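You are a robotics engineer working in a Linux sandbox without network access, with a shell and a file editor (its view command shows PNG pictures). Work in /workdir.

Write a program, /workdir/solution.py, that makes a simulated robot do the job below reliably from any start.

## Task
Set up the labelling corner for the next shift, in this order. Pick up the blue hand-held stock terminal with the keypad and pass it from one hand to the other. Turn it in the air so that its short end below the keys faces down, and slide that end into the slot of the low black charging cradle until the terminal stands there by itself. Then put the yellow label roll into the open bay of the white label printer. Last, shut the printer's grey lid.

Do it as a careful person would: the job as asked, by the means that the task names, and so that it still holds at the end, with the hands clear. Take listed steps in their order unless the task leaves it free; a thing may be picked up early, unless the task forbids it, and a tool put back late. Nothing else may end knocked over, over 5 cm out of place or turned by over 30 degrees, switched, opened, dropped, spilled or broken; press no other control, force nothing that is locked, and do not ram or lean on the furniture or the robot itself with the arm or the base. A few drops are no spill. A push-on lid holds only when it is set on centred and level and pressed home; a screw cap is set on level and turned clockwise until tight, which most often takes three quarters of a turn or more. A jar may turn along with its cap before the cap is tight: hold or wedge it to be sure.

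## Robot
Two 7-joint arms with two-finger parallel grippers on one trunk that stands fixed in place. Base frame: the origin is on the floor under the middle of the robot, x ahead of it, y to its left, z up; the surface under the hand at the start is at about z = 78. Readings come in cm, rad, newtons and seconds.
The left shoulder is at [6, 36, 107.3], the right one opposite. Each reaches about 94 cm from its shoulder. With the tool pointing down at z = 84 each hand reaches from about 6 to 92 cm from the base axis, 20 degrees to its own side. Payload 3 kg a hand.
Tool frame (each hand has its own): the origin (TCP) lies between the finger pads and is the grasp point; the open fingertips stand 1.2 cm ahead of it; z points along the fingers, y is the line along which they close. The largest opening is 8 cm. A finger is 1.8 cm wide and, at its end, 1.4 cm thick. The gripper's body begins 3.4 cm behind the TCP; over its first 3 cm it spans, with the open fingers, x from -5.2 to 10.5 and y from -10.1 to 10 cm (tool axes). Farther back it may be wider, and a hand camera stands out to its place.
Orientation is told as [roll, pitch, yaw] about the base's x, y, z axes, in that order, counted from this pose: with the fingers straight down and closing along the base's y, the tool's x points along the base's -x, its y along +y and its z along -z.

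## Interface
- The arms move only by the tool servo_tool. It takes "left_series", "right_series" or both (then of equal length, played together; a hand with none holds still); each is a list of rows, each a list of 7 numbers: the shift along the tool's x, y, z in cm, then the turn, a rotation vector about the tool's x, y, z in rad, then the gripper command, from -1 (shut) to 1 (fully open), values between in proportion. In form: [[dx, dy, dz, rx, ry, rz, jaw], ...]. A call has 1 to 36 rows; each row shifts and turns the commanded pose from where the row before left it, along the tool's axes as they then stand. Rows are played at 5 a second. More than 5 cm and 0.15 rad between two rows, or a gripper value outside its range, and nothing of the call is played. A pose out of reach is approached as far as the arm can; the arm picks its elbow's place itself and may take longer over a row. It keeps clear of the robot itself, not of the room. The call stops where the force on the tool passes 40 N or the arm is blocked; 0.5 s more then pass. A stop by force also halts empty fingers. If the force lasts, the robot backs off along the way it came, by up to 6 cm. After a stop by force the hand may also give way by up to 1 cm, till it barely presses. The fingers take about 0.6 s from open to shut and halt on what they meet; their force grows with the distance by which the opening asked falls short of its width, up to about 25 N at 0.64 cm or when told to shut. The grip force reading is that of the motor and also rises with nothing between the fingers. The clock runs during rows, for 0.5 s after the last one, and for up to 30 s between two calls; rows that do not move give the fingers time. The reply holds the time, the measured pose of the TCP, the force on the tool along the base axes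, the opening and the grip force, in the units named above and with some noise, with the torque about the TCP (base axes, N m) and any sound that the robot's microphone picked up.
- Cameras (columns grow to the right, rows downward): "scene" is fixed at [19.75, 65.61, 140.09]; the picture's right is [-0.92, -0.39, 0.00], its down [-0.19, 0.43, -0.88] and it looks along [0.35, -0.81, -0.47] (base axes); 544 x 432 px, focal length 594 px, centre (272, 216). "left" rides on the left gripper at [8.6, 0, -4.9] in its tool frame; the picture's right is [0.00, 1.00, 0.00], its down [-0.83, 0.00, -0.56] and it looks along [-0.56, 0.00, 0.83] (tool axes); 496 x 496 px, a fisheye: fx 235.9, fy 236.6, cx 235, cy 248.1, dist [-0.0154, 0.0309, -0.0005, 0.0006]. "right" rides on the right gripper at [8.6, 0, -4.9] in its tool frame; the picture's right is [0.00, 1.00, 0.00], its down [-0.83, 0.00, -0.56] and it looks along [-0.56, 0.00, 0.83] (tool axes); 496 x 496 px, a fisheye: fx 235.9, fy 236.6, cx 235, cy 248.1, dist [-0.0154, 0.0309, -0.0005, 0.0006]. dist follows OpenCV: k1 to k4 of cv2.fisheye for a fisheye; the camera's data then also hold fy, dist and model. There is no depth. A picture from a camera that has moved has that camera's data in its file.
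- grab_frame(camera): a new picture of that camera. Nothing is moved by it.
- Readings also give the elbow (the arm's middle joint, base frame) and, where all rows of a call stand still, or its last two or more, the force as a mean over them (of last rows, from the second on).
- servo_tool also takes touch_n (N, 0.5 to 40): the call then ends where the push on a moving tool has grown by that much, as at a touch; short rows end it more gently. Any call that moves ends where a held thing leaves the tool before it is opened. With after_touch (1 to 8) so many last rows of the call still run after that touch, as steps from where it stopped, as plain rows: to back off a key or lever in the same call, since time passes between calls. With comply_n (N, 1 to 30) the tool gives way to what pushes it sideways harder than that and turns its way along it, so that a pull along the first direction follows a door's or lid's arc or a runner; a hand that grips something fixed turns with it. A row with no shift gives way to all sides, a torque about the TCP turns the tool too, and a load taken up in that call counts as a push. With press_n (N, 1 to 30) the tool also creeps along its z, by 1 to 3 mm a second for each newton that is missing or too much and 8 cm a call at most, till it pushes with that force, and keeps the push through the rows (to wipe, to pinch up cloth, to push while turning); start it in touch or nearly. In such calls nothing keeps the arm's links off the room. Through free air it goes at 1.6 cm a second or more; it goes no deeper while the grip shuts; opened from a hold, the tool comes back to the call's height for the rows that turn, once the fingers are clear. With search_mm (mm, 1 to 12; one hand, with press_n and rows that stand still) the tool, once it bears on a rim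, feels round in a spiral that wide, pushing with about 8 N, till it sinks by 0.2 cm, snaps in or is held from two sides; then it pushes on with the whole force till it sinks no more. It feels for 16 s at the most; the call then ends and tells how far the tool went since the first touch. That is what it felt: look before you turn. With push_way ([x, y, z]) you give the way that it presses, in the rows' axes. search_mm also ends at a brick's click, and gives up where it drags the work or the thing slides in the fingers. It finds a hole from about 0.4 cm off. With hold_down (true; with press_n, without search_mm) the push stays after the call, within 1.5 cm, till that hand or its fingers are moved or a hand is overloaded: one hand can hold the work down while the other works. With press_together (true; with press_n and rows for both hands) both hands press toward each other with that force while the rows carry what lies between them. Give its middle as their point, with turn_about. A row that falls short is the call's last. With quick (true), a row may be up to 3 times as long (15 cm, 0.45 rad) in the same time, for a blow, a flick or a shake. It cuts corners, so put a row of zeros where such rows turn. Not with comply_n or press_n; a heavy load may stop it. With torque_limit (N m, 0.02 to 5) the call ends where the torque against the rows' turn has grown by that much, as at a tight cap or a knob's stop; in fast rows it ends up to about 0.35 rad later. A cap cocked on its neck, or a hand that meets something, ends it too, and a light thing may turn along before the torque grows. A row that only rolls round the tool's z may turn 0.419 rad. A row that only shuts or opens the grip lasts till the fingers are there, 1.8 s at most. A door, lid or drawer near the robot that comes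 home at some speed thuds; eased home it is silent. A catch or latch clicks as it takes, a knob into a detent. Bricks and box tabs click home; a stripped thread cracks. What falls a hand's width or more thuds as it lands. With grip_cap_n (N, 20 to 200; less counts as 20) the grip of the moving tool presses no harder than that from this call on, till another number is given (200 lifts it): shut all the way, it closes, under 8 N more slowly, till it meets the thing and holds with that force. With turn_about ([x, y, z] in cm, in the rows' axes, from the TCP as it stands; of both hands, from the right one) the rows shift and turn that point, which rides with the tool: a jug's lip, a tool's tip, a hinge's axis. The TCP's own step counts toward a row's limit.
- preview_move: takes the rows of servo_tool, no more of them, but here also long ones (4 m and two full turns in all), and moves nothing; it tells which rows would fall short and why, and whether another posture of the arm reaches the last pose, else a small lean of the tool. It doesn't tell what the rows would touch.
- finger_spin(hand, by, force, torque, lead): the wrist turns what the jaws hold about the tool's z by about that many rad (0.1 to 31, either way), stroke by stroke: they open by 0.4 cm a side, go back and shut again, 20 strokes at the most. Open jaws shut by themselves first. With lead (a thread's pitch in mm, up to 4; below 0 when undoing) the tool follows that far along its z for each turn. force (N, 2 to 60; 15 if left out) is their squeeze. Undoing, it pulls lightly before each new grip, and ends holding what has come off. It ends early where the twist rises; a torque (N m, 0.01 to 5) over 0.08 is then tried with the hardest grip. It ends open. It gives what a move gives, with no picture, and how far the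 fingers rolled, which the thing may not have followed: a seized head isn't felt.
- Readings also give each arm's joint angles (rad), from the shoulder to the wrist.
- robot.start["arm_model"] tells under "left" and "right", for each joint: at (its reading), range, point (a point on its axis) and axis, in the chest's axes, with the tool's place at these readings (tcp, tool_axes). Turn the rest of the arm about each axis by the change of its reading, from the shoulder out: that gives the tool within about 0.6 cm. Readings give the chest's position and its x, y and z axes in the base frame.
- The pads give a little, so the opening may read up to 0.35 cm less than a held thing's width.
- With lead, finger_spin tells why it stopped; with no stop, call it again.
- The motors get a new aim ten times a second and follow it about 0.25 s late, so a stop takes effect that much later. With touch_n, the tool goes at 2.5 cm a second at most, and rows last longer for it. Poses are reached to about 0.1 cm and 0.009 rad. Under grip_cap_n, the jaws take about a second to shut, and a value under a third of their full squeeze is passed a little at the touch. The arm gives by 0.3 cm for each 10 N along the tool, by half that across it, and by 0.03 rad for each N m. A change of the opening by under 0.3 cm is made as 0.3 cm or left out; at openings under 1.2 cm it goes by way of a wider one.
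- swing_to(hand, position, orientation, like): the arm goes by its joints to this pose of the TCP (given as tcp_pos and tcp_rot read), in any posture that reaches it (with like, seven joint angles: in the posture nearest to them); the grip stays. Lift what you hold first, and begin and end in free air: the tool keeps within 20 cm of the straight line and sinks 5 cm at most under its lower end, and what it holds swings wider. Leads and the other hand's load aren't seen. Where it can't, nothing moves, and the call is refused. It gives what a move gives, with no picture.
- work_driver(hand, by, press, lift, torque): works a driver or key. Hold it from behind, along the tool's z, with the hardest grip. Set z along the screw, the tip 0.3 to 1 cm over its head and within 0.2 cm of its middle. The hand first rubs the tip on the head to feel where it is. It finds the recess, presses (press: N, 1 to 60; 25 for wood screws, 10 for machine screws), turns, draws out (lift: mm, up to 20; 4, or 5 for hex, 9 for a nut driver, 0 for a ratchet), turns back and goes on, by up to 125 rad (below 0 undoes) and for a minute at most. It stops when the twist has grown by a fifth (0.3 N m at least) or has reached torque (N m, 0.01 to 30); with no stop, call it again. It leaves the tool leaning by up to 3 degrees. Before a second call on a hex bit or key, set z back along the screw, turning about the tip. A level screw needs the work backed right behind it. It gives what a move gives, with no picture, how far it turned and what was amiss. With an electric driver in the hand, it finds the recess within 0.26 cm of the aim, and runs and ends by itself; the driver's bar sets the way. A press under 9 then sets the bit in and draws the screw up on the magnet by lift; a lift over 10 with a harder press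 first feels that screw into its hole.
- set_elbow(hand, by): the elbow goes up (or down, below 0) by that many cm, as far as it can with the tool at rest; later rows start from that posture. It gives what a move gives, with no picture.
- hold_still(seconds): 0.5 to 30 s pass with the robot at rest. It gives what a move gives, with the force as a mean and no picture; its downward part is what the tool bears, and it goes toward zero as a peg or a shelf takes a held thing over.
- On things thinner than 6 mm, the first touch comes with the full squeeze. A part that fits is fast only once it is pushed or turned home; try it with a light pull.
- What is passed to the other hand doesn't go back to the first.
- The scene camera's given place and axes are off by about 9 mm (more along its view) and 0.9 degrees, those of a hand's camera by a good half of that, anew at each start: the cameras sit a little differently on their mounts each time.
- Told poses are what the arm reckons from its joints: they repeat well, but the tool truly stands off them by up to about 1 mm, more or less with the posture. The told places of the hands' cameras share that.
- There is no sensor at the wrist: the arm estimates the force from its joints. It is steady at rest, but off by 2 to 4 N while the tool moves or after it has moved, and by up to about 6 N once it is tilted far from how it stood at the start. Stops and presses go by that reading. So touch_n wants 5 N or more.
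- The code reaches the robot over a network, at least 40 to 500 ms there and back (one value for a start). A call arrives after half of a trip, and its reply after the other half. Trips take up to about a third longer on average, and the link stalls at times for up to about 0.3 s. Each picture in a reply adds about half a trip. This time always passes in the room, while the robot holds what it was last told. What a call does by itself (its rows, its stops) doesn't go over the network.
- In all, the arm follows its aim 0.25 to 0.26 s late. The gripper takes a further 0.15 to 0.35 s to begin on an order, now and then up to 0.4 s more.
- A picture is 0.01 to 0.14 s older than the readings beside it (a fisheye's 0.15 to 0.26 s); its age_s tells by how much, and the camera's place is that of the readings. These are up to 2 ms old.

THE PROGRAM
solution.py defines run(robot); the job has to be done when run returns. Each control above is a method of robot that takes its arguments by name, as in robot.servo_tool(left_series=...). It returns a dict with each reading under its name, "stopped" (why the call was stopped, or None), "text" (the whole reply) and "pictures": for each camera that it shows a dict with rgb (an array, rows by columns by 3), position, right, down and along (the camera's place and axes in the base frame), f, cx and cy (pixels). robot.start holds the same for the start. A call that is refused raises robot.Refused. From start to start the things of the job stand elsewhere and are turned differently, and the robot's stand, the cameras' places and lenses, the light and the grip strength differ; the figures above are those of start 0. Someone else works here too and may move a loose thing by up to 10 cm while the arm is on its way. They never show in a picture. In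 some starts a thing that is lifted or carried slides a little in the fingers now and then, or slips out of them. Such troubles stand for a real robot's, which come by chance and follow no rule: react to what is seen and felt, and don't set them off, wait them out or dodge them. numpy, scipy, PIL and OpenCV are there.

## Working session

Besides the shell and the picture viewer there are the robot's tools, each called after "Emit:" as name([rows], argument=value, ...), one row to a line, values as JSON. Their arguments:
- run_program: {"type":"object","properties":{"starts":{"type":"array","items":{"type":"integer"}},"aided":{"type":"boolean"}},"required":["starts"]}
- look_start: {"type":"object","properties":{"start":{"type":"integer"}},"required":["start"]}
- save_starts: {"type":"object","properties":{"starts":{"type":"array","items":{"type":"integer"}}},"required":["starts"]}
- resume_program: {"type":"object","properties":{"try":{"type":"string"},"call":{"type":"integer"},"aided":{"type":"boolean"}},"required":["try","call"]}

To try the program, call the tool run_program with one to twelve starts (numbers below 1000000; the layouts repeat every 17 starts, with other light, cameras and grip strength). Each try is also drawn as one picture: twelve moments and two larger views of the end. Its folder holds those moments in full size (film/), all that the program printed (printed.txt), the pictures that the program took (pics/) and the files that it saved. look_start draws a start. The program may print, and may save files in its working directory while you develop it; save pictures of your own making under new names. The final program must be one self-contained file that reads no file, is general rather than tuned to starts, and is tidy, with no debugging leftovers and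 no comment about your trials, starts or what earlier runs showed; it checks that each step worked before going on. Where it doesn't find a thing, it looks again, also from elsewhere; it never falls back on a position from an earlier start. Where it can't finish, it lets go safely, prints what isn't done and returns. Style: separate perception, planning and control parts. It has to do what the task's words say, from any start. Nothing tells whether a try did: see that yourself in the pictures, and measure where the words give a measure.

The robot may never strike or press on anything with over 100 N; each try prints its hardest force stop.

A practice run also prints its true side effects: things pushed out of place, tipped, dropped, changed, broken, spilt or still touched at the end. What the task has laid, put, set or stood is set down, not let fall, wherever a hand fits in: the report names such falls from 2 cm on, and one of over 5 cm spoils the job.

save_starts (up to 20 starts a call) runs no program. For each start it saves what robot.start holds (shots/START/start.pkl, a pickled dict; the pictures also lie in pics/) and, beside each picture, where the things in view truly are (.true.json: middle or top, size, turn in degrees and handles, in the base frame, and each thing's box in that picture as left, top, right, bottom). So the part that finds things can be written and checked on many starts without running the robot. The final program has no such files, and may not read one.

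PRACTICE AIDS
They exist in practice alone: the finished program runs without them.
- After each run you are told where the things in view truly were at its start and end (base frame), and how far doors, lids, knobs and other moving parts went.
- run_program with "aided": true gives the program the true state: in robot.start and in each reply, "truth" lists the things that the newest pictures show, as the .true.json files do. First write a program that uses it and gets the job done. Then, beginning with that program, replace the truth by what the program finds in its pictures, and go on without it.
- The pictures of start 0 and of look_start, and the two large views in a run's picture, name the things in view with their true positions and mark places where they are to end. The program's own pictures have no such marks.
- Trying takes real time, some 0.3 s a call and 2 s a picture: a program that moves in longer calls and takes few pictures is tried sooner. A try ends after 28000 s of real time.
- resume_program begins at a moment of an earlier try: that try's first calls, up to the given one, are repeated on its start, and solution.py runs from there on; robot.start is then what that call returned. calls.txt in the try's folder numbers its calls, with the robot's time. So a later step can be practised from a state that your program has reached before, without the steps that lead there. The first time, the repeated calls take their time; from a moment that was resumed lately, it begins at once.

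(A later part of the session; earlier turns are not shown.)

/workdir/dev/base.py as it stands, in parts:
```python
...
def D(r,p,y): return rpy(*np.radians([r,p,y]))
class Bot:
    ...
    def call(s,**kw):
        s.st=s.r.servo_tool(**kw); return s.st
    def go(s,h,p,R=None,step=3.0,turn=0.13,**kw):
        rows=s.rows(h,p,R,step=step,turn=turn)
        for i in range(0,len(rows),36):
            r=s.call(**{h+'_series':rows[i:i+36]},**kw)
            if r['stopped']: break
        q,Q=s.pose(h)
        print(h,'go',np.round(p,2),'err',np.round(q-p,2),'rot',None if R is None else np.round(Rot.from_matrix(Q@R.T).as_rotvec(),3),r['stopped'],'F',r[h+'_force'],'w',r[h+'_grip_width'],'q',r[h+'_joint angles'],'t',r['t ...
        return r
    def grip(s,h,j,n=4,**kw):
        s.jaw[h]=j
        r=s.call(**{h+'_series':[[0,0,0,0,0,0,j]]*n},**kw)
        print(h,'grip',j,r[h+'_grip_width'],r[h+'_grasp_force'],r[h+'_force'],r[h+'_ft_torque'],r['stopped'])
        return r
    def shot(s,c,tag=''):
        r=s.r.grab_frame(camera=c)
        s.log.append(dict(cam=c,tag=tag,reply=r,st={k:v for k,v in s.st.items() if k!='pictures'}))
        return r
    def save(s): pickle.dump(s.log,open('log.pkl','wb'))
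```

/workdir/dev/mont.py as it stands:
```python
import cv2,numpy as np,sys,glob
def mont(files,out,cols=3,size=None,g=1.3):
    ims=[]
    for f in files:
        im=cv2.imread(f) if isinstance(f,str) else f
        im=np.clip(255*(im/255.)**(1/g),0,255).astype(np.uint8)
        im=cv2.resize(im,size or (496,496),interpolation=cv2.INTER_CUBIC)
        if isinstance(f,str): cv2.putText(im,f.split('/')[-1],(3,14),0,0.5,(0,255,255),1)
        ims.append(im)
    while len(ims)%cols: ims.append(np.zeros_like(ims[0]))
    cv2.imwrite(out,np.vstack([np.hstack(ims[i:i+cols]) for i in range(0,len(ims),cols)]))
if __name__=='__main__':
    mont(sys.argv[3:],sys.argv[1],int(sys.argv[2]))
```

```bash
cd /workdir; cat runs/003_start0/printed.txt | grep -v -E "^(chest|left_elbow|right_elbow|.*joint angles)" | cut -c1-260 | head -100
```

```text
left go [ 45  35 112] err [ 0.01  0.04 -0.01] rot [-0.001  0.    -0.002] None F [-0.3, 0.8, 0.4] w 7.99 q [0.056, -0.489, -0.23, 2.461, 0.433, 1.269, -0.3] t 1.8
right go [43.8  3.  99.6] err [-0.11  0.01  0.01] rot [-0.002  0.    -0.002] None F [0.2, 1.2, -0.9] w 7.99 q [0.304, 0.084, 0.504, 2.182, -0.054, 0.89, 0.841] t 4.7
right go [43.8  3.  85.6] err [ 0.04  0.02 -0.01] rot [0.    0.002 0.   ] None F [1.5, 0.9, -1.0] w 7.99 q [0.37, 0.368, 0.415, 2.239, -0.267, 0.581, 0.988] t 7.4
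right go [43.8  3.  79.6] err [ 0.02 -0.02  0.02] rot [0. 0. 0.] None F [-0.2, 1.9, 1.1] w 7.99 q [0.433, 0.508, 0.335, 2.218, -0.361, 0.466, 1.054] t 10.4
[-0.2, 2.0, 0.9]
right grip -1 7.0 24.9 [0.7, -0.8, -0.1] [0.29, -0.08, 0.09] None
  TRUE stock terminal {'centre': [44.7, 3.0, 79.2], 'yaw': -90.0, 'tilt': 90, 'foot_top_z': [78.0, 80.4]}
right go [43.8  3.  83.6] err [ 0.   0.  -0.1] rot [-0.002  0.002 -0.002] None F [-0.3, -0.1, -3.2] w 7.0 q [0.396, 0.414, 0.384, 2.236, -0.297, 0.541, 1.009] t 15.2
[-0.2, -0.5, -3.1] [0.1, -0.1, -0.13]
  TRUE stock terminal {'centre': [44.8, 3.0, 83.1], 'yaw': -90.0, 'tilt': 90, 'foot_top_z': [81.9, 84.4]}
right go [43.8  3.  93.6] err [0.02 0.02 0.08] rot [0.001 0.    0.   ] None F [1.7, 1.2, -2.4] w 7.0 q [0.333, 0.188, 0.471, 2.229, -0.124, 0.747, 0.888] t 18.2
right go [42.  0. 96.] err [ 0.01 -0.05 -0.02] rot [-0.002  0.004  0.002] None F [0.5, 3.4, -4.2] w 7.0 q [0.194, -0.026, 0.567, 2.477, 0.564, 0.511, -1.279] t 21.3
  TRUE stock terminal {'centre': [42.0, 1.0, 95.9], 'yaw': 0.0, 'tilt': 70, 'foot_top_z': [92.1, 99.7]}
left go [ 42.    19.83 102.75] err [-0.08  0.13 -0.02] rot [-0.     0.    -0.002] None F [-0.7, 4.8, 0.4] w 5.19 q [0.333, -0.305, -0.36, 2.73, 1.258, 1.236, -0.815] t 23.2
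left go [42.01 11.37 99.68] err [ 0.03 -0.07 -0.03] rot [ 0.002  0.    -0.002] None F [-0.4, 5.0, 1.4] w 5.19 q [0.471, -0.176, -0.223, 2.698, 1.539, 1.112, -0.904] t 24.7
left go [42.01  5.96 97.73] err [ 0.   -0.08  0.02] rot [ 0.002  0.    -0.002] None F [-0.8, 4.9, 1.1] w 5.19 q [0.546, -0.073, -0.145, 2.641, 1.707, 1.054, -0.96] t 27.6
left grip -1 2.39 25.1 [-0.6, 5.6, 0.8] [-0.11, 0.22, -0.4] None
t: 30.2
left_tcp_pos: [42.03, 5.93, 97.73]
left_tcp_rot: [-1.22, 0.001, 0.0]
left_force: [-0.6, 5.6, 0.8]
left_mean force: [-0.57, 5.21, 0.69]
left_ft_torque: [-0.11, 0.22, -0.4]
left_grip_width: 2.39
left_grasp_force: 25.1
right_tcp_pos: [41.98, -0.08, 95.99]
right_tcp_rot: [-0.004, -0.351, 1.574]
right_force: [0.9, -0.6, -2.8]
right_mean force: [1.06, 0.12, -2.64]
right_ft_torque: [0.25, 0.15, 0.18]
right_grip_width: 7.0
right_grasp_force: 24.8
left joints allow a turn about the tool's z of: [2.618, -2.967]
right grip 1 7.99 0.1 [0.5, 0.5, -0.4] [0.1, 0.11, 0.08] None
t: 32.1
left_tcp_pos: [42.04, 5.92, 97.69]
left_tcp_rot: [-1.218, 0.003, 0.002]
left_force: [-0.5, 5.2, 0.7]
left_mean force: [-0.6, 5.25, 0.65]
left_ft_torque: [0.05, 0.21, -0.32]
left_grip_width: 2.39
left_grasp_force: 25.2
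right_tcp_pos: [41.99, -0.08, 95.99]
right_tcp_rot: [-0.004, -0.351, 1.574]
right_force: [0.5, 0.5, -0.4]
right_mean force: [0.58, 0.21, -0.99]
right_ft_torque: [0.1, 0.11, 0.08]
right_grip_width: 7.99
right_grasp_force: 0.1
right joints allow a turn about the tool's z of: [3.316, -2.269]
  TRUE stock terminal {'centre': [42.0, 1.0, 95.9], 'yaw': 0.0, 'tilt': 70, 'foot_top_z': [92.1, 99.7]}
right go [ 42.04  -2.77 103.5 ] err [-0.05  0.01 -0.  ] rot [ 0.002  0.    -0.   ] None F [0.2, 1.2, 0.3] w 7.99 q [0.122, -0.25, 0.555, 2.459, 0.602, 0.763, -1.307] t 33.9
  TRUE stock terminal {'centre': [42.0, 1.0, 95.9], 'yaw': 0.0, 'tilt': 70, 'foot_top_z': [92.1, 99.7]}
right go [ 42 -22 108] err [0.04 0.04 0.03] rot [ 0.004  0.006 -0.001] None F [-0.8, 1.6, -2.4] w 7.99 q [-0.183, -0.572, 0.499, 2.536, 0.295, 1.143, -0.663] t 36.0
left go [ 52  15 104] err [-0.02  0.03 -0.01] rot [-0.01  -0.     0.004] None F [0.3, 0.6, -2.6] w 2.39 q [0.496, -0.093, -0.07, 2.264, 0.003, 0.965, -1.143] t 39.5
  TRUE stock terminal {'centre': [52.0, 15.1, 98.8], 'yaw': -90.0, 'tilt': 1, 'foot_top_z': [91.0, 106.6]}
left go [ 75.   15.  100.8] err [0.02 0.02 0.07] rot [ 0.    -0.002  0.002] None F [-0.6, 1.1, -1.3] w 2.39 q [0.394, 0.606, -0.134, 1.365, 0.082, 1.176, -1.318] t 41.9
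  TRUE stock terminal {'centre': [75.0, 15.1, 95.7], 'yaw': -90.0, 'tilt': 0, 'foot_top_z': [87.9, 103.4]}
left go [75.  15.  97.3] err [ 0.01  0.04 -0.03] rot [ 0.    -0.002  0.002] None F [0.6, 0.8, -1.6] w 2.39 q [0.391, 0.635, -0.127, 1.408, 0.084, 1.103, -1.318] t 44.0
  TRUE stock terminal {'centre': [75.1, 15.1, 92.1], 'yaw': -90.0, 'tilt': 0, 'foot_top_z': [84.3, 99.9]}
left go [75.  15.  91.8] err [-0.01  0.07  0.95] rot [ 0.002 -0.    -0.007] stopped in row 11 (left hand): the force on the tool changed by as much as was asked; the commanded pose now lies on the row's line, as far along as the tool got F [-0.7, 1.2, -1.4] w 
t: 47.0
left_tcp_pos: [74.99, 15.07, 92.75]
left_tcp_rot: [0.0, 0.002, -1.578]
left_force: [-0.7, 1.2, -1.4]
left_ft_torque: [0.01, 0.03, 0.06]
left_grip_width: 2.39
left_grasp_force: 25.1
right_tcp_pos: [42.09, -21.95, 108.01]
right_tcp_rot: [0.007, 0.003, 0.787]
right_force: [1.3, 1.7, -1.2]
right_ft_torque: [-0.14, 0.2, 0.04]
right_grip_width: 7.99
right_grasp_force: 0.0
left joints allow a turn about the tool's z of: [2.618, -3.665]
stopped in row 11 (left hand): the force on the tool changed by as much as was asked; the commanded pose now lies on the row's line, as far along as the tool got
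  TRUE stock terminal {'centre': [75.0, 15.1, 87.6], 'yaw': -90.0, 'tilt': 0, 'foot_top_z': [79.8, 95.3]}
left grip 0.3 5.19 0.0 [-0.7, 1.0, 0.3] [0.02, 0.03, 0.05] None
left go [ 75.   15.  100.8] err [ 0.    0.01 -0.05] rot [0.002 0.002 0.002] None F [0.1, -0.1, -1.4] w 5.19 q [0.377, 0.606, -0.11, 1.361, 0.066, 1.178, -1.307] t 51.4
  TRUE stock terminal {'centre': [75.0, 15.1, 87.6], 'yaw': -90.0, 'tilt': 0, 'foot_top_z': [79.8, 95.3]}
left go [ 50  30 110] err [-0.09 -0.03 -0.07] rot [-0.001 -0.002  0.004] None F [0.7, 0.9, -0.8] w 5.19 q [0.347, -0.344, -0.192, 2.356, -0.072, 1.122, -0.325] t 54.2
  TRUE stock terminal {'centre': [75.0, 15.1, 87.6], 'yaw': -90.0, 'tilt': 0, 'foot_top_z': [79.8, 95.3]}
right go [ 61.7  -1.  100. ] err [ 0.    0.06 -0.12] rot [-0.007  0.007 -0.005] None F [0.2, -0.2, 0.4] w 7.99 q [-0.024, 0.501, 0.693, 1.691, -0.356, 1.087, 0.784] t 56.8
right go [69.2 -1.  89. ] err [0.04 0.1  0.22] rot [ 0.005 -0.003  0.003] None F [-0.2, -0.3, -1.1] w 6.2 q [0.068, 0.831, 0.585, 1.433, -0.496, 1.021, 0.757] t 58.4
right go [69.2 -1.  84. ] err [ 0.16 -0.05  1.99] rot [ 0.007 -0.005  0.002] stopped in row 15 (right hand): the force on the tool changed by as much as was asked; the commanded pose now lies on the row's line, as far along as the tool got F [0.2, 1.5, 0.9] w 
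6.2 [69.36, -1.05, 85.99]
right go [69.2 -1.  89. ] err [-0.07 -0.03 -0.07] rot [-0.005 -0.     0.002] None F [1.4, 0.6, 0.5] w 6.78 q [0.082, 0.827, 0.567, 1.435, -0.489, 1.023, 0.757] t 63.0
right go [69.2 -1.  84. ] err [-0.06 -0.01  2.51] rot [-0.003 -0.     0.004] stopped in row 13 (right hand): the force on the tool changed by as much as was asked; the commanded pose now lies on the row's line, as far along as the tool got F [-0.3, 0.6, 0.5] w
6.8 [69.14, -1.01, 86.51]
right go [69.2 -1.  89. ] err [ 0.    0.   -0.07] rot [ 0.     0.    -0.005] None F [1.3, 2.0, -1.8] w 7.57 q [0.087, 0.827, 0.559, 1.433, -0.476, 1.018, 0.757] t 67.4
right go [69.2 -1.  84. ] err [0.02 0.02 4.24] rot [ 0.     0.    -0.005] stopped in row 5 (right hand): the force on the tool changed by as much as was asked; the commanded pose now lies on the row's line, as far along as the tool got F [-0.5, 0.8, 1.1] w 7.5
7.6 [69.22, -0.98, 88.24]
right go [69.2 -1.  92. ] err [ 0.04 -0.09  0.01] rot [ 0.    -0.002  0.001] None F [-0.7, -1.2, -3.3] w 7.57 q [0.082, 0.782, 0.569, 1.426, -0.45, 1.063, 0.735] t 70.1
right go [45  0 95] err [ 0.02 -0.04  0.03] rot [0. 0. 0.] None F [1.5, 0.8, -3.4] w 7.57 q [-0.065, 0.164, 0.815, 2.262, -0.173, 0.773, 0.869] t 72.5
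right go [45  0 81] err [-0.07  0.04 -0.05] rot [0.002 0.    0.   ] None F [0.0, 1.2, 0.2] w 0.0 q [0.12, 0.511, 0.578, 2.253, -0.565, 0.518, 1.14] t 74.0
right go [45  0 78] err [-0.05  0.09  1.24] rot [0.002 0.    0.   ] stopped in row 11 (right hand): the force on the tool changed by as much as was asked; the commanded pose now lies on the row's line, as far along as the tool got F [-0.4, 0.1, 1.0] w 0.0 q [0
[44.95, 0.09, 79.24]
right go [45  0 95] err [0.03 0.1  0.02] rot [0.003 0.    0.   ] None F [0.4, 3.2, -1.4] w 0.0 q [-0.056, 0.166, 0.808, 2.262, -0.169, 0.77, 0.866] t 78.6
```

```bash
cd /workdir; python3 dev/mont.py pics/a.png 5 $(ls runs/003_start0/pics/*.png | tail -n +4 | head -20); python3 -c "
import cv2; im=cv2.imread('pics/a.png'); cv2.imwrite('pics/a.png',cv2.resize(im,None,fx=0.8,fy=0.8,interpolation=cv2.INTER_AREA))"
```

```text
(no output)
```

View /workdir/pics/a.png

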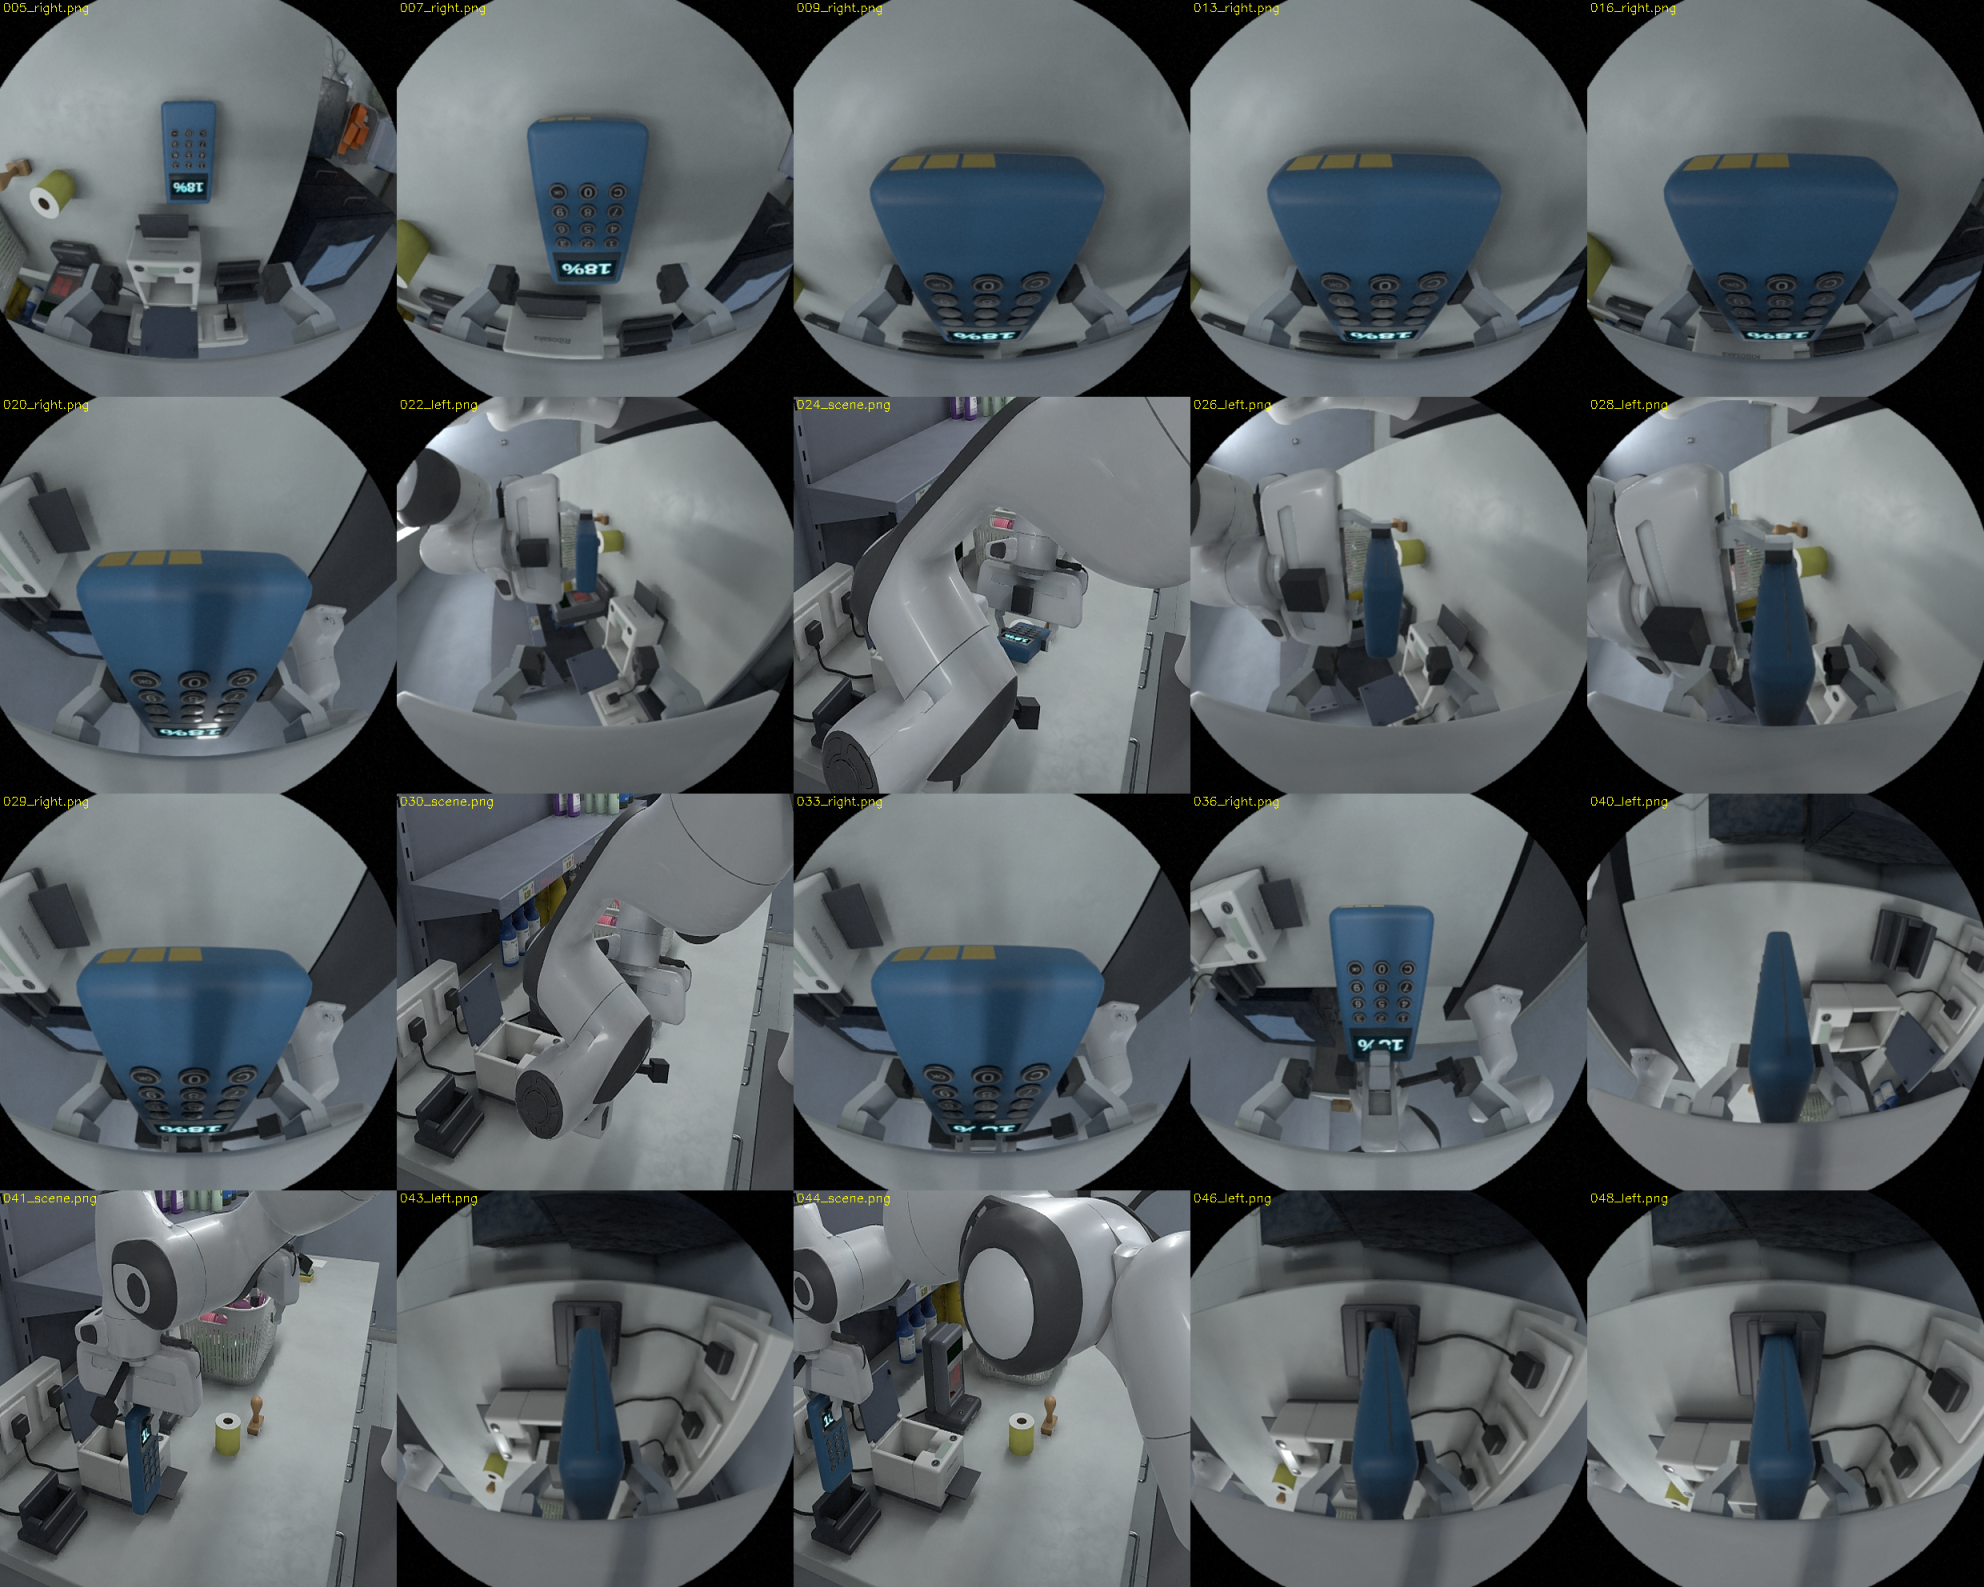

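```bash
cd /workdir && cat > dev/e3.py <<'E'
def tr(r,name):
    for t in r.get('truth',[]):
        if t['name']==name: return t
def show(r,name):
    t=tr(r,name)
    print('  TRUE',name,t and {k:v for k,v in t.items() if k in('centre','yaw','tilt','foot_top_z','now','top')})
def run(robot):
    b=Bot(robot); s=robot.start
    C=np.array([49.5,-20.5,81.1]); B=np.array([69.75,-1,79.4])
    b.jaw['right']=1
    for p,R in [([45,-10,105],D(0,15,0)),([55,-15,104],D(0,15,50)),([50,-2,104],D(0,10,-45)),([48,-15,100],D(25,0,0)),([50,-20.5,94],D(0,0,0))]:
        b.go('right',p,R); b.shot('right')
    g=C+[0,0,3.1+0.1]
    b.go('right',g+[0,0,2.5],D(0,0,0)); b.shot('right')
    b.go('right',g,D(0,0,0),step=1,touch_n=8); b.shot('right')
    b.grip('right',-1,5); show(b.shot('right'),'label roll')
    b.go('right',g+[0,0,11],D(0,0,0),step=2); show(b.shot('right'),'label roll')
    b.go('right',[60,-1,95.3],D(0,0,0))
    b.go('right',[69.2,-1,95.3],D(0,0,0)); show(b.shot('right'),'label roll')
    b.go('right',[69.2,-1,88],D(0,0,0),step=1,touch_n=8); show(b.shot('right'),'label roll')
    b.go('right',[69.2,-1,85],D(0,0,0),step=0.25,touch_n=6); show(b.shot('right'),'label roll')
    b.grip('right',6.55/4-1,5); show(b.shot('right'),'label roll')
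    b.go('right',[69.2,-1,95],D(0,0,0),step=1); show(b.shot('right'),'label roll')
    b.jaw['right']=-1
    b.go('right',[66,-1,103],D(0,-25,0)); 
    piv=np.array([75.3,-1,87.4])
    def tip(a,r,off,pitch):
        a=np.radians(a); u=np.array([-np.cos(a),0,np.sin(a)]); n=np.array([np.sin(a),0,np.cos(a)])
        R=D(0,pitch,0); return piv+u*r+n*off-R[:,2]*1.2,R
    p,R=tip(100,10,2.6,-25)
    b.go('right',[p[0],p[1],102],R); b.shot('right')
    b.go('right',p,R,step=1,touch_n=8); show(b.shot('right'),'printer lid'); b.shot('scene')
    for a in (90,80,70,55,40,25,10):
        p,R=tip(a,10,1.5,-25*min(1,a/70)); r=b.go('right',p,R,step=1,touch_n=15); print([k for k in r if 'sound' in k or 'hear' in k], r['text'].split('\n')[-1]); show(b.shot('right'),'printer lid')
    b.shot('scene')
    r=b.go('right',p+[0,0,-3],R,step=0.25,touch_n=15); print(r['text']);  show(b.shot('right'),'printer lid')
    r=b.call(right_series=[[0,0,0,0,0,0,-1]]*8,press_n=25); print(r['text']);  show(b.shot('right'),'printer lid')
    b.go('right',p+[0,0,4],R); b.go('right',[55,-5,105],D(0,10,0)); show(b.shot('right'),'printer lid')
    b.save()
E
cat dev/base.py dev/e3.py > solution.py
```

```text
(no output)
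```

Emit:
resume_program(try="003_start0", call=63, aided=true)

```text
start 0: the program ran to its end; ended at 135 s after 57 calls; force stops 0; side effects: none; picture: runs/004_start0/film.png
truly, at the start (base frame, cm): stock terminal middle [44.8, 3.0, 79.2], turned -90.0 degrees; charging cradle well top [75.0, 15.0, 79.8], turned -90.0 degrees; label roll middle [49.5, -20.5, 81.1], turned -28.0 degrees; printer roll bay top [69.7, -1.0, 79.4], turned -90.0 degrees; printer lid middle [76.3, -1.0, 92.9], turned to 100.0 degrees (shut 0.0, open 100.0); printer power key middle [60.2, 3.0, 87.0], slid to -0.0 (shut 0.0, open 0.2); rubber stamp middle [45.0, -30.0, 81.9], turned -90.0 degrees; print key middle [60.2, -5.0, 87.0], slid to -0.0 (shut 0.0, open 0.2); charging cradle middle [75.0, 15.0, 81.8], turned -90.0 degrees; price checker middle [71.0, -25.0, 88.0], turned -90.0 degrees; kids wash bottle middle [60.2, -53.9, 90.8], turned -87.0 degrees; dome cap middle [57.0, -49.3, 86.1], turned 88.0 degrees; terminal one key middle [45.6, 4.8, 80.4], slid to -0.0 (shut 0.0, open 0.2); label printer middle [64.5, -1.0, 82.9], turned -90.0 degrees; terminal four key middle [44.1, 4.8, 80.4], slid to -0.0 (shut 0.0, open 0.2); price checker clear key middle [67.2, -27.8, 81.2], slid to -0.0 (shut 0.0, open 0.2)
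truly, at the end (base frame, cm): stock terminal middle [75.0, 15.1, 87.6], turned -90.0 degrees; charging cradle well top [75.0, 15.0, 79.8], turned -90.0 degrees; label roll middle [69.4, -1.0, 82.5], turned -28.0 degrees; printer roll bay top [69.8, -1.0, 79.4], turned -90.0 degrees; printer lid middle [69.7, -1.0, 87.4], turned to -0.0 degrees (shut 0.0, open 100.0); print key middle [60.2, -5.0, 87.0], slid to -0.0 (shut 0.0, open 0.2); printer power key middle [60.2, 3.0, 87.0], slid to -0.0 (shut 0.0, open 0.2); label printer middle [64.5, -1.0, 82.9], turned -90.0 degrees; terminal three key middle [73.8, 13.3, 88.4], slid to -0.0 (shut 0.0, open 0.2); price checker power key middle [67.2, -22.2, 81.2], slid to -0.0 (shut 0.0, open 0.2); terminal six key middle [73.8, 13.3, 86.9], slid to -0.0 (shut 0.0, open 0.2); price checker middle [71.0, -25.0, 88.0], turned -90.0 degrees; terminal two key middle [73.8, 15.1, 88.4], slid to -0.0 (shut 0.0, open 0.2); terminal nine key middle [73.8, 13.3, 85.4], slid to -0.0 (shut 0.0, open 0.2); terminal five key middle [73.8, 15.1, 86.9], slid to -0.0 (shut 0.0, open 0.2); terminal one key middle [73.8, 16.9, 88.4], slid to -0.0 (shut 0.0, open 0.2)
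truly, parts that move: printer lid turns from 0 (shut) to 100 (open) degrees: 100 at the start, -0 to 100 on the way, -0 at the end; printer power key slides from 0 (shut) to 2 (open) mm: -0 at the start, -0 to -0 on the way, -0 at the end; print key slides from 0 (shut) to 2 (open) mm: -0 at the start, -0 to -0 on the way, -0 at the end; terminal one key slides from 0 (shut) to 2 (open) mm: -0 at the start, -0 to -0 on the way, -0 at the end; terminal four key slides from 0 (shut) to 2 (open) mm: -0 at the start, -0 to -0 on the way, -0 at the end; price checker clear key slides from 0 (shut) to 2 (open) mm: -0 at the start, -0 to -0 on the way, -0 at the end; terminal seven key slides from 0 (shut) to 2 (open) mm: -0 at the start, -0 to -0 on the way, -0 at the end; terminal clear key slides from 0 (shut) to 2 (open) mm: -0 at the start, -0 to -0 on the way, -0 at the end
.656, -0.443, 0.899, 0.792] t 126.7
[] chest axes: [[1.0, 0.0, 0.0], [0.0, 1.0, 0.0], [0.0, 0.0, 1.0]]
  TRUE printer lid {'centre': [69.9, -1.0, 88.9], 'now': 14.7}
right go [65.64 -1.   88.81] err [-0.03 -0.05  0.56] rot [-0.003  0.001 -0.003] None F [-1.6, -1.6, 10.6] w 0.0 q [0.106, 0.682, 0.508, 1.656, -0.457, 0.869, 0.81] t 130.0
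t: 130.0
left_tcp_pos: [49.92, 29.94, 109.94]
left_tcp_rot: [0.0, 0.002, -0.522]
left_force: [-0.2, 0.7, 0.1]
left_ft_torque: [0.0, 0.11, -0.04]
left_grip_width: 5.19
left_grasp_force: 0.0
left_joint angles: [0.346, -0.342, -0.192, 2.354, -0.072, 1.126, -0.326]
left_elbow: [3.78, 38.51, 139.79]
right_tcp_pos: [65.61, -1.05, 89.37]
right_tcp_rot: [-0.003, -0.061, -0.003]
right_force: [-1.6, -1.6, 10.6]
right_ft_torque: [0.16, 0.31, 0.02]
right_grip_width: 0.0
right_grasp_force: 19.2
right_joint angles: [0.106, 0.682, 0.508, 1.656, -0.457, 0.869, 0.81]
right_elbow: [31.01, -29.31, 127.29]
right joints allow a turn about the tool's z of: [1.92, -4.712]
chest position: [-0.02, 0.01, 107.31]
chest axes: [[1.0, 0.0, 0.0003], [0.0, 1.0, 0.0001], [-0.0003, -0.0001, 1.0]]
  TRUE printer lid {'centre': [69.7, -1.0, 87.6], 'now': 1.8}
t: 132.2
left_tcp_pos: [49.86, 29.93, 109.97]
left_tcp_rot: [0.0, 0.002, -0.522]
left_force: [-0.2, 0.6, 0.3]
left_mean force: [-0.18, 0.72, 0.37]
left_ft_torque: [0.02, 0.1, -0.04]
left_grip_width: 5.19
left_grasp_force: 0.2
left_joint angles: [0.346, -0.342, -0.192, 2.353, -0.072, 1.126, -0.326]
left_elbow: [3.78, 38.51, 139.79]
right_tcp_pos: [65.59, -1.05, 89.02]
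right_tcp_rot: [-0.003, -0.058, -0.003]
right_force: [-9.5, -6.1, 23.2]
right_mean force: [-8.8, -5.72, 21.99]
right_ft_torque: [0.07, 0.26, 0.07]
right_grip_width: 0.0
right_grasp_force: 19.8
right_joint angles: [0.108, 0.689, 0.504, 1.653, -0.457, 0.867, 0.808]
right_elbow: [31.1, -29.19, 127.09]
right joints allow a turn about the tool's z of: [1.92, -4.712]
chest position: [-0.07, -0.03, 107.31]
chest axes: [[1.0, 0.0, 0.0007], [0.0, 1.0, 0.0002], [-0.0007, -0.0002, 1.0]]
heard: click
  TRUE printer lid {'centre': [69.7, -1.0, 87.4], 'now': -0.0}
right go [65.64 -1.   95.81] err [ 0.05 -0.04 -1.19] rot [-0.002 -0.001  0.004] None F [0.9, 1.5, 0.1] w 0.0 q [0.091, 0.604, 0.534, 1.639, -0.405, 0.951, 0.766] t 133.4
right go [ 55  -5 105] err [-0.02 -0.01  0.03] rot [ 0.009 -0.004 -0.002] None F [0.8, 0.3, -0.9] w 0.0 q [-0.082, 0.241, 0.668, 1.848, -0.051, 1.243, 0.602] t 135.2
  TRUE printer lid {'centre': [69.7, -1.0, 87.4], 'now': -0.0}
```

```bash
cd /workdir; cat runs/004_start0/printed.txt | grep -v -E "^(chest|left_|right_|.*joint angles)" | cut -c1-330 | sed 's/the commanded pose now.*got//' | head -70;  python3 dev/mont.py pics/a.png 5 $(ls runs/004_start0/pics/*.png | tail -n 25); python3 -c "
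import cv2; im=cv2.imread('pics/a.png'); cv2.imwrite('pics/a.png',cv2.resize(im,None,fx=0.75,fy=0.75,interpolation=cv2.INTER_AREA))"
```

```text
right go [ 45 -10 105] err [0.   0.08 0.14] rot [-0.002  0.002 -0.001] None F [-0.4, 2.8, -2.5] w 7.99 q [-0.199, -0.11, 0.719, 2.182, 0.206, 1.281, 0.428] t 80.1
right go [ 55 -15 104] err [ 0.   -0.07 -0.01] rot [-0.002  0.002 -0.004] None F [-0.9, 1.3, -0.4] w 7.99 q [-0.208, 0.159, 0.681, 1.953, -0.206, 1.319, -0.312] t 82.1
right go [ 50  -2 104] err [-0.03  0.04  0.  ] rot [-0.002  0.     0.002] None F [-0.1, 3.1, -0.2] w 7.99 q [-0.021, 0.091, 0.646, 2.059, 0.134, 1.044, 1.337] t 85.5
right go [ 48 -15 100] err [ 0.04 -0.08 -0.02] rot [-0.    -0.002 -0.002] None F [0.5, 3.4, -1.0] w 7.99 q [-0.117, -0.204, 0.48, 2.513, 0.74, 0.789, -0.166] t 87.6
right go [ 50.  -20.5  94. ] err [ 0.03 -0.02  0.02] rot [ 0.    -0.005  0.   ] None F [-2.6, 1.0, -0.6] w 7.99 q [-0.237, -0.044, 0.578, 2.492, 0.035, 0.681, 0.314] t 89.1
right go [ 49.5 -20.5  86.8] err [-0.06  0.07 -0.04] rot [-0.004  0.002  0.   ] None F [1.5, 1.5, 0.6] w 7.99 q [-0.216, 0.15, 0.539, 2.525, -0.166, 0.496, 0.464] t 90.3
right go [ 49.5 -20.5  84.3] err [-0.03 -0.04 -0.01] rot [ 0.005  0.007 -0.   ] None F [0.0, 0.1, 0.3] w 7.99 q [-0.197, 0.225, 0.499, 2.52, -0.239, 0.438, 0.51] t 92.0
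right grip -1 6.16 24.8 [-0.8, 0.5, -0.6] [0.14, 0.08, 0.01] None
  TRUE label roll {'centre': [49.5, -20.4, 81.1], 'yaw': -28.0, 'tilt': 0, 'foot_top_z': [78.0, 84.2]}
right go [ 49.5 -20.5  95.3] err [-0.1   0.01 -0.02] rot [0.    0.    0.002] None F [2.0, 3.0, -2.2] w 6.16 q [-0.22, -0.093, 0.567, 2.499, 0.075, 0.719, 0.286] t 95.8
  TRUE label roll {'centre': [49.5, -20.5, 92.1], 'yaw': -28.0, 'tilt': 1, 'foot_top_z': [88.9, 95.2]}
right go [60.  -1.  95.3] err [ 0.09 -0.01  0.02] rot [-0.002 -0.002  0.002] None F [-1.9, -1.3, -3.6] w 6.16 q [0.04, 0.489, 0.602, 1.806, -0.335, 0.949, 0.782] t 98.0
right go [69.2 -1.  95.3] err [-0.05 -0.05 -0.08] rot [ 0.    -0.002  0.002] None F [1.1, 1.4, -2.0] w 6.16 q [0.117, 0.724, 0.524, 1.412, -0.38, 1.107, 0.7] t 99.4
  TRUE label roll {'centre': [69.2, -1.0, 92.0], 'yaw': -28.0, 'tilt': 1, 'foot_top_z': [88.9, 95.2]}
right go [69.2 -1.  88. ] err [0.05 0.1  0.12] rot [ 0.    -0.002  0.004] None F [-0.3, 2.2, -0.9] w 6.16 q [0.124, 0.827, 0.508, 1.433, -0.443, 0.995, 0.733] t 102.9
  TRUE label roll {'centre': [69.3, -0.8, 84.9], 'yaw': -28.0, 'tilt': 1, 'foot_top_z': [81.7, 88.0]}
right go [69.2 -1.  85. ] err [ 0.08 -0.04  1.04] rot [ 0.     0.    -0.005] stopped in row 11 (right hand): the force on the tool changed by as much as was asked;  F [-0.7, 0.3, -2.6] w 6.16 q [0.133, 0.855, 0.492, 1.435, -0.449, 0.963, 0.744] t 105.7
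  TRUE label roll {'centre': [69.3, -1.0, 82.8], 'yaw': -28.0, 'tilt': 1, 'foot_top_z': [79.7, 86.0]}
right grip 0.6375 6.5 0.1 [1.1, 0.3, 2.6] [0.14, 0.3, -0.05] None
  TRUE label roll {'centre': [69.4, -1.0, 82.5], 'yaw': -28.0, 'tilt': 0, 'foot_top_z': [79.4, 85.6]}
right go [69.2 -1.  95. ] err [ 0.    0.   -0.17] rot [-0.003  0.007  0.002] None F [0.6, 0.7, -0.5] w 6.57 q [0.12, 0.737, 0.525, 1.4, -0.384, 1.115, 0.702] t 109.8
  TRUE label roll {'centre': [69.4, -1.0, 82.5], 'yaw': -28.0, 'tilt': 0, 'foot_top_z': [79.4, 85.6]}
right go [ 66  -1 103] err [-0.06  0.04 -0.03] rot [ 0.     0.    -0.002] None F [3.4, -0.4, 0.1] w 0.0 q [0.143, 0.36, 0.454, 1.843, -0.623, 0.679, 0.979] t 111.7
right go [ 79.09  -1.   102.  ] err [ 0.05 -0.01  0.03] rot [ 0.003  0.002 -0.001] None F [0.0, 1.0, -2.3] w 0.0 q [0.185, 0.754, 0.424, 1.262, -0.635, 0.855, 0.796] t 113.2
right go [79.09 -1.   97.88] err [ 0.05  0.05 -0.01] rot [ 0.002 -0.002 -0.001] None F [1.1, -1.8, 0.7] w 0.0 q [0.197, 0.792, 0.391, 1.297, -0.663, 0.778, 0.834] t 115.5
  TRUE printer lid {'centre': [76.3, -0.9, 92.9], 'now': 100.0}
right go [76.29 -1.   98.49] err [-0.   -0.1   0.01] rot [ 0.004 -0.002 -0.001] None F [0.5, 1.5, -0.8] w 0.0 q [0.182, 0.691, 0.394, 1.449, -0.668, 0.733, 0.881] t 117.4
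[] chest axes: [[1.0, 0.0, 0.0], [0.0, 1.0, 0.0], [0.0, 0.0, 1.0]]
  TRUE printer lid {'centre': [75.0, -1.0, 93.0], 'now': 86.9}
right go [74.53 -1.   98.6 ] err [-0.03  0.08 -0.09] rot [-0.006  0.003  0.004] None F [1.9, -0.7, -1.8] w 0.0 q [0.183, 0.642, 0.394, 1.525, -0.672, 0.719, 0.904] t 118.7
[] chest axes: [[1.0, -0.0001, -0.0002], [0.0001, 1.0, 0.0], [0.0002, 0.0, 1.0]]
  TRUE printer lid {'centre': [74.2, -1.0, 92.9], 'now': 78.6}
right go [72.78 -1.   98.4 ] err [-0.06 -0.04  0.03] rot [-0.003 -0.006  0.004] None F [1.9, 1.3, -2.0] w 0.0 q [0.18, 0.588, 0.391, 1.613, -0.684, 0.677, 0.942] t 120.0
[] chest axes: [[1.0, 0.0, -0.0001], [0.0, 1.0, 0.0], [0.0001, 0.0, 1.0]]
  TRUE printer lid {'centre': [73.4, -1.0, 92.7], 'now': 70.2}
right go [70.39 -1.   97.58] err [ 0.06  0.05 -0.01] rot [ 0.004  0.003 -0.002] None F [3.0, -0.9, 1.8] w 0.0 q [0.152, 0.574, 0.436, 1.644, -0.595, 0.74, 0.894] t 121.6
[] chest axes: [[1.0, 0.0, 0.0], [0.0, 1.0, 0.0], [0.0, 0.0, 1.0]]
  TRUE printer lid {'centre': [72.2, -1.0, 92.1], 'now': 56.5}
right go [68.31 -1.   96.14] err [0.01 0.02 0.02] rot [ 0.     0.    -0.003] None F [3.1, 0.4, 0.0] w 0.0 q [0.112, 0.576, 0.496, 1.67, -0.548, 0.801, 0.869] t 123.4
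[] chest axes: [[1.0, 0.0, -0.0001], [0.0, 1.0, -0.0001], [0.0001, 0.0001, 1.0]]
  TRUE printer lid {'centre': [71.2, -1.0, 91.2], 'now': 41.8}
right go [66.68 -1.   94.17] err [-0.06 -0.01 -0.03] rot [ 0.     0.001 -0.003] None F [0.7, 0.1, 0.1] w 0.0 q [0.096, 0.597, 0.518, 1.679, -0.489, 0.848, 0.833] t 125.0
[] chest axes: [[1.0, 0.0, 0.0], [0.0, 1.0, 0.0001], [0.0, -0.0001, 1.0]]
  TRUE printer lid {'centre': [70.4, -1.0, 90.1], 'now': 27.9}
right go [65.64 -1.   91.81] err [ 0.03 -0.01  0.01] rot [ 0.    -0.004  0.004] None F [1.7, -0.9, 0.0] w 0.0 q [0.089, 0.644, 0.531, 1.656, -0.443, 0.899, 0.792] t 126.7
[] chest axes: [[1.0, 0.0, 0.0], [0.0, 1.0, 0.0], [0.0, 0.0, 1.0]]
  TRUE printer lid {'centre': [69.9, -1.0, 88.9], 'now': 14.7}
right go [65.64 -1.   88.81] err [-0.03 -0.05  0.56] rot [-0.003  0.001 -0.003] None F [-1.6, -1.6, 10.6] w 0.0 q [0.106, 0.682, 0.508, 1.656, -0.457, 0.869, 0.81] t 130.0
t: 130.0
right joints allow a turn about the tool's z of: [1.92, -4.712]
  TRUE printer lid {'centre': [69.7, -1.0, 87.6], 'now': 1.8}
t: 132.2
right joints allow a turn about the tool's z of: [1.92, -4.712]
heard: click
  TRUE printer lid {'centre': [69.7, -1.0, 87.4], 'now': -0.0}
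right go [65.64 -1.   95.81] err [ 0.05 -0.04 -1.19] rot [-0.002 -0.001  0.004] None F [0.9, 1.5, 0.1] w 0.0 q [0.091, 0.604, 0.534, 1.639, -0.405, 0.951, 0.766] t 133.4
right go [ 55  -5 105] err [-0.02 -0.01  0.03] rot [ 0.009 -0.004 -0.002] None F [0.8, 0.3, -0.9] w 0.0 q [-0.082, 0.241, 0.668, 1.848, -0.051, 1.243, 0.602] t 135.2
  TRUE printer lid {'centre': [69.7, -1.0, 87.4], 'now': -0.0}
```

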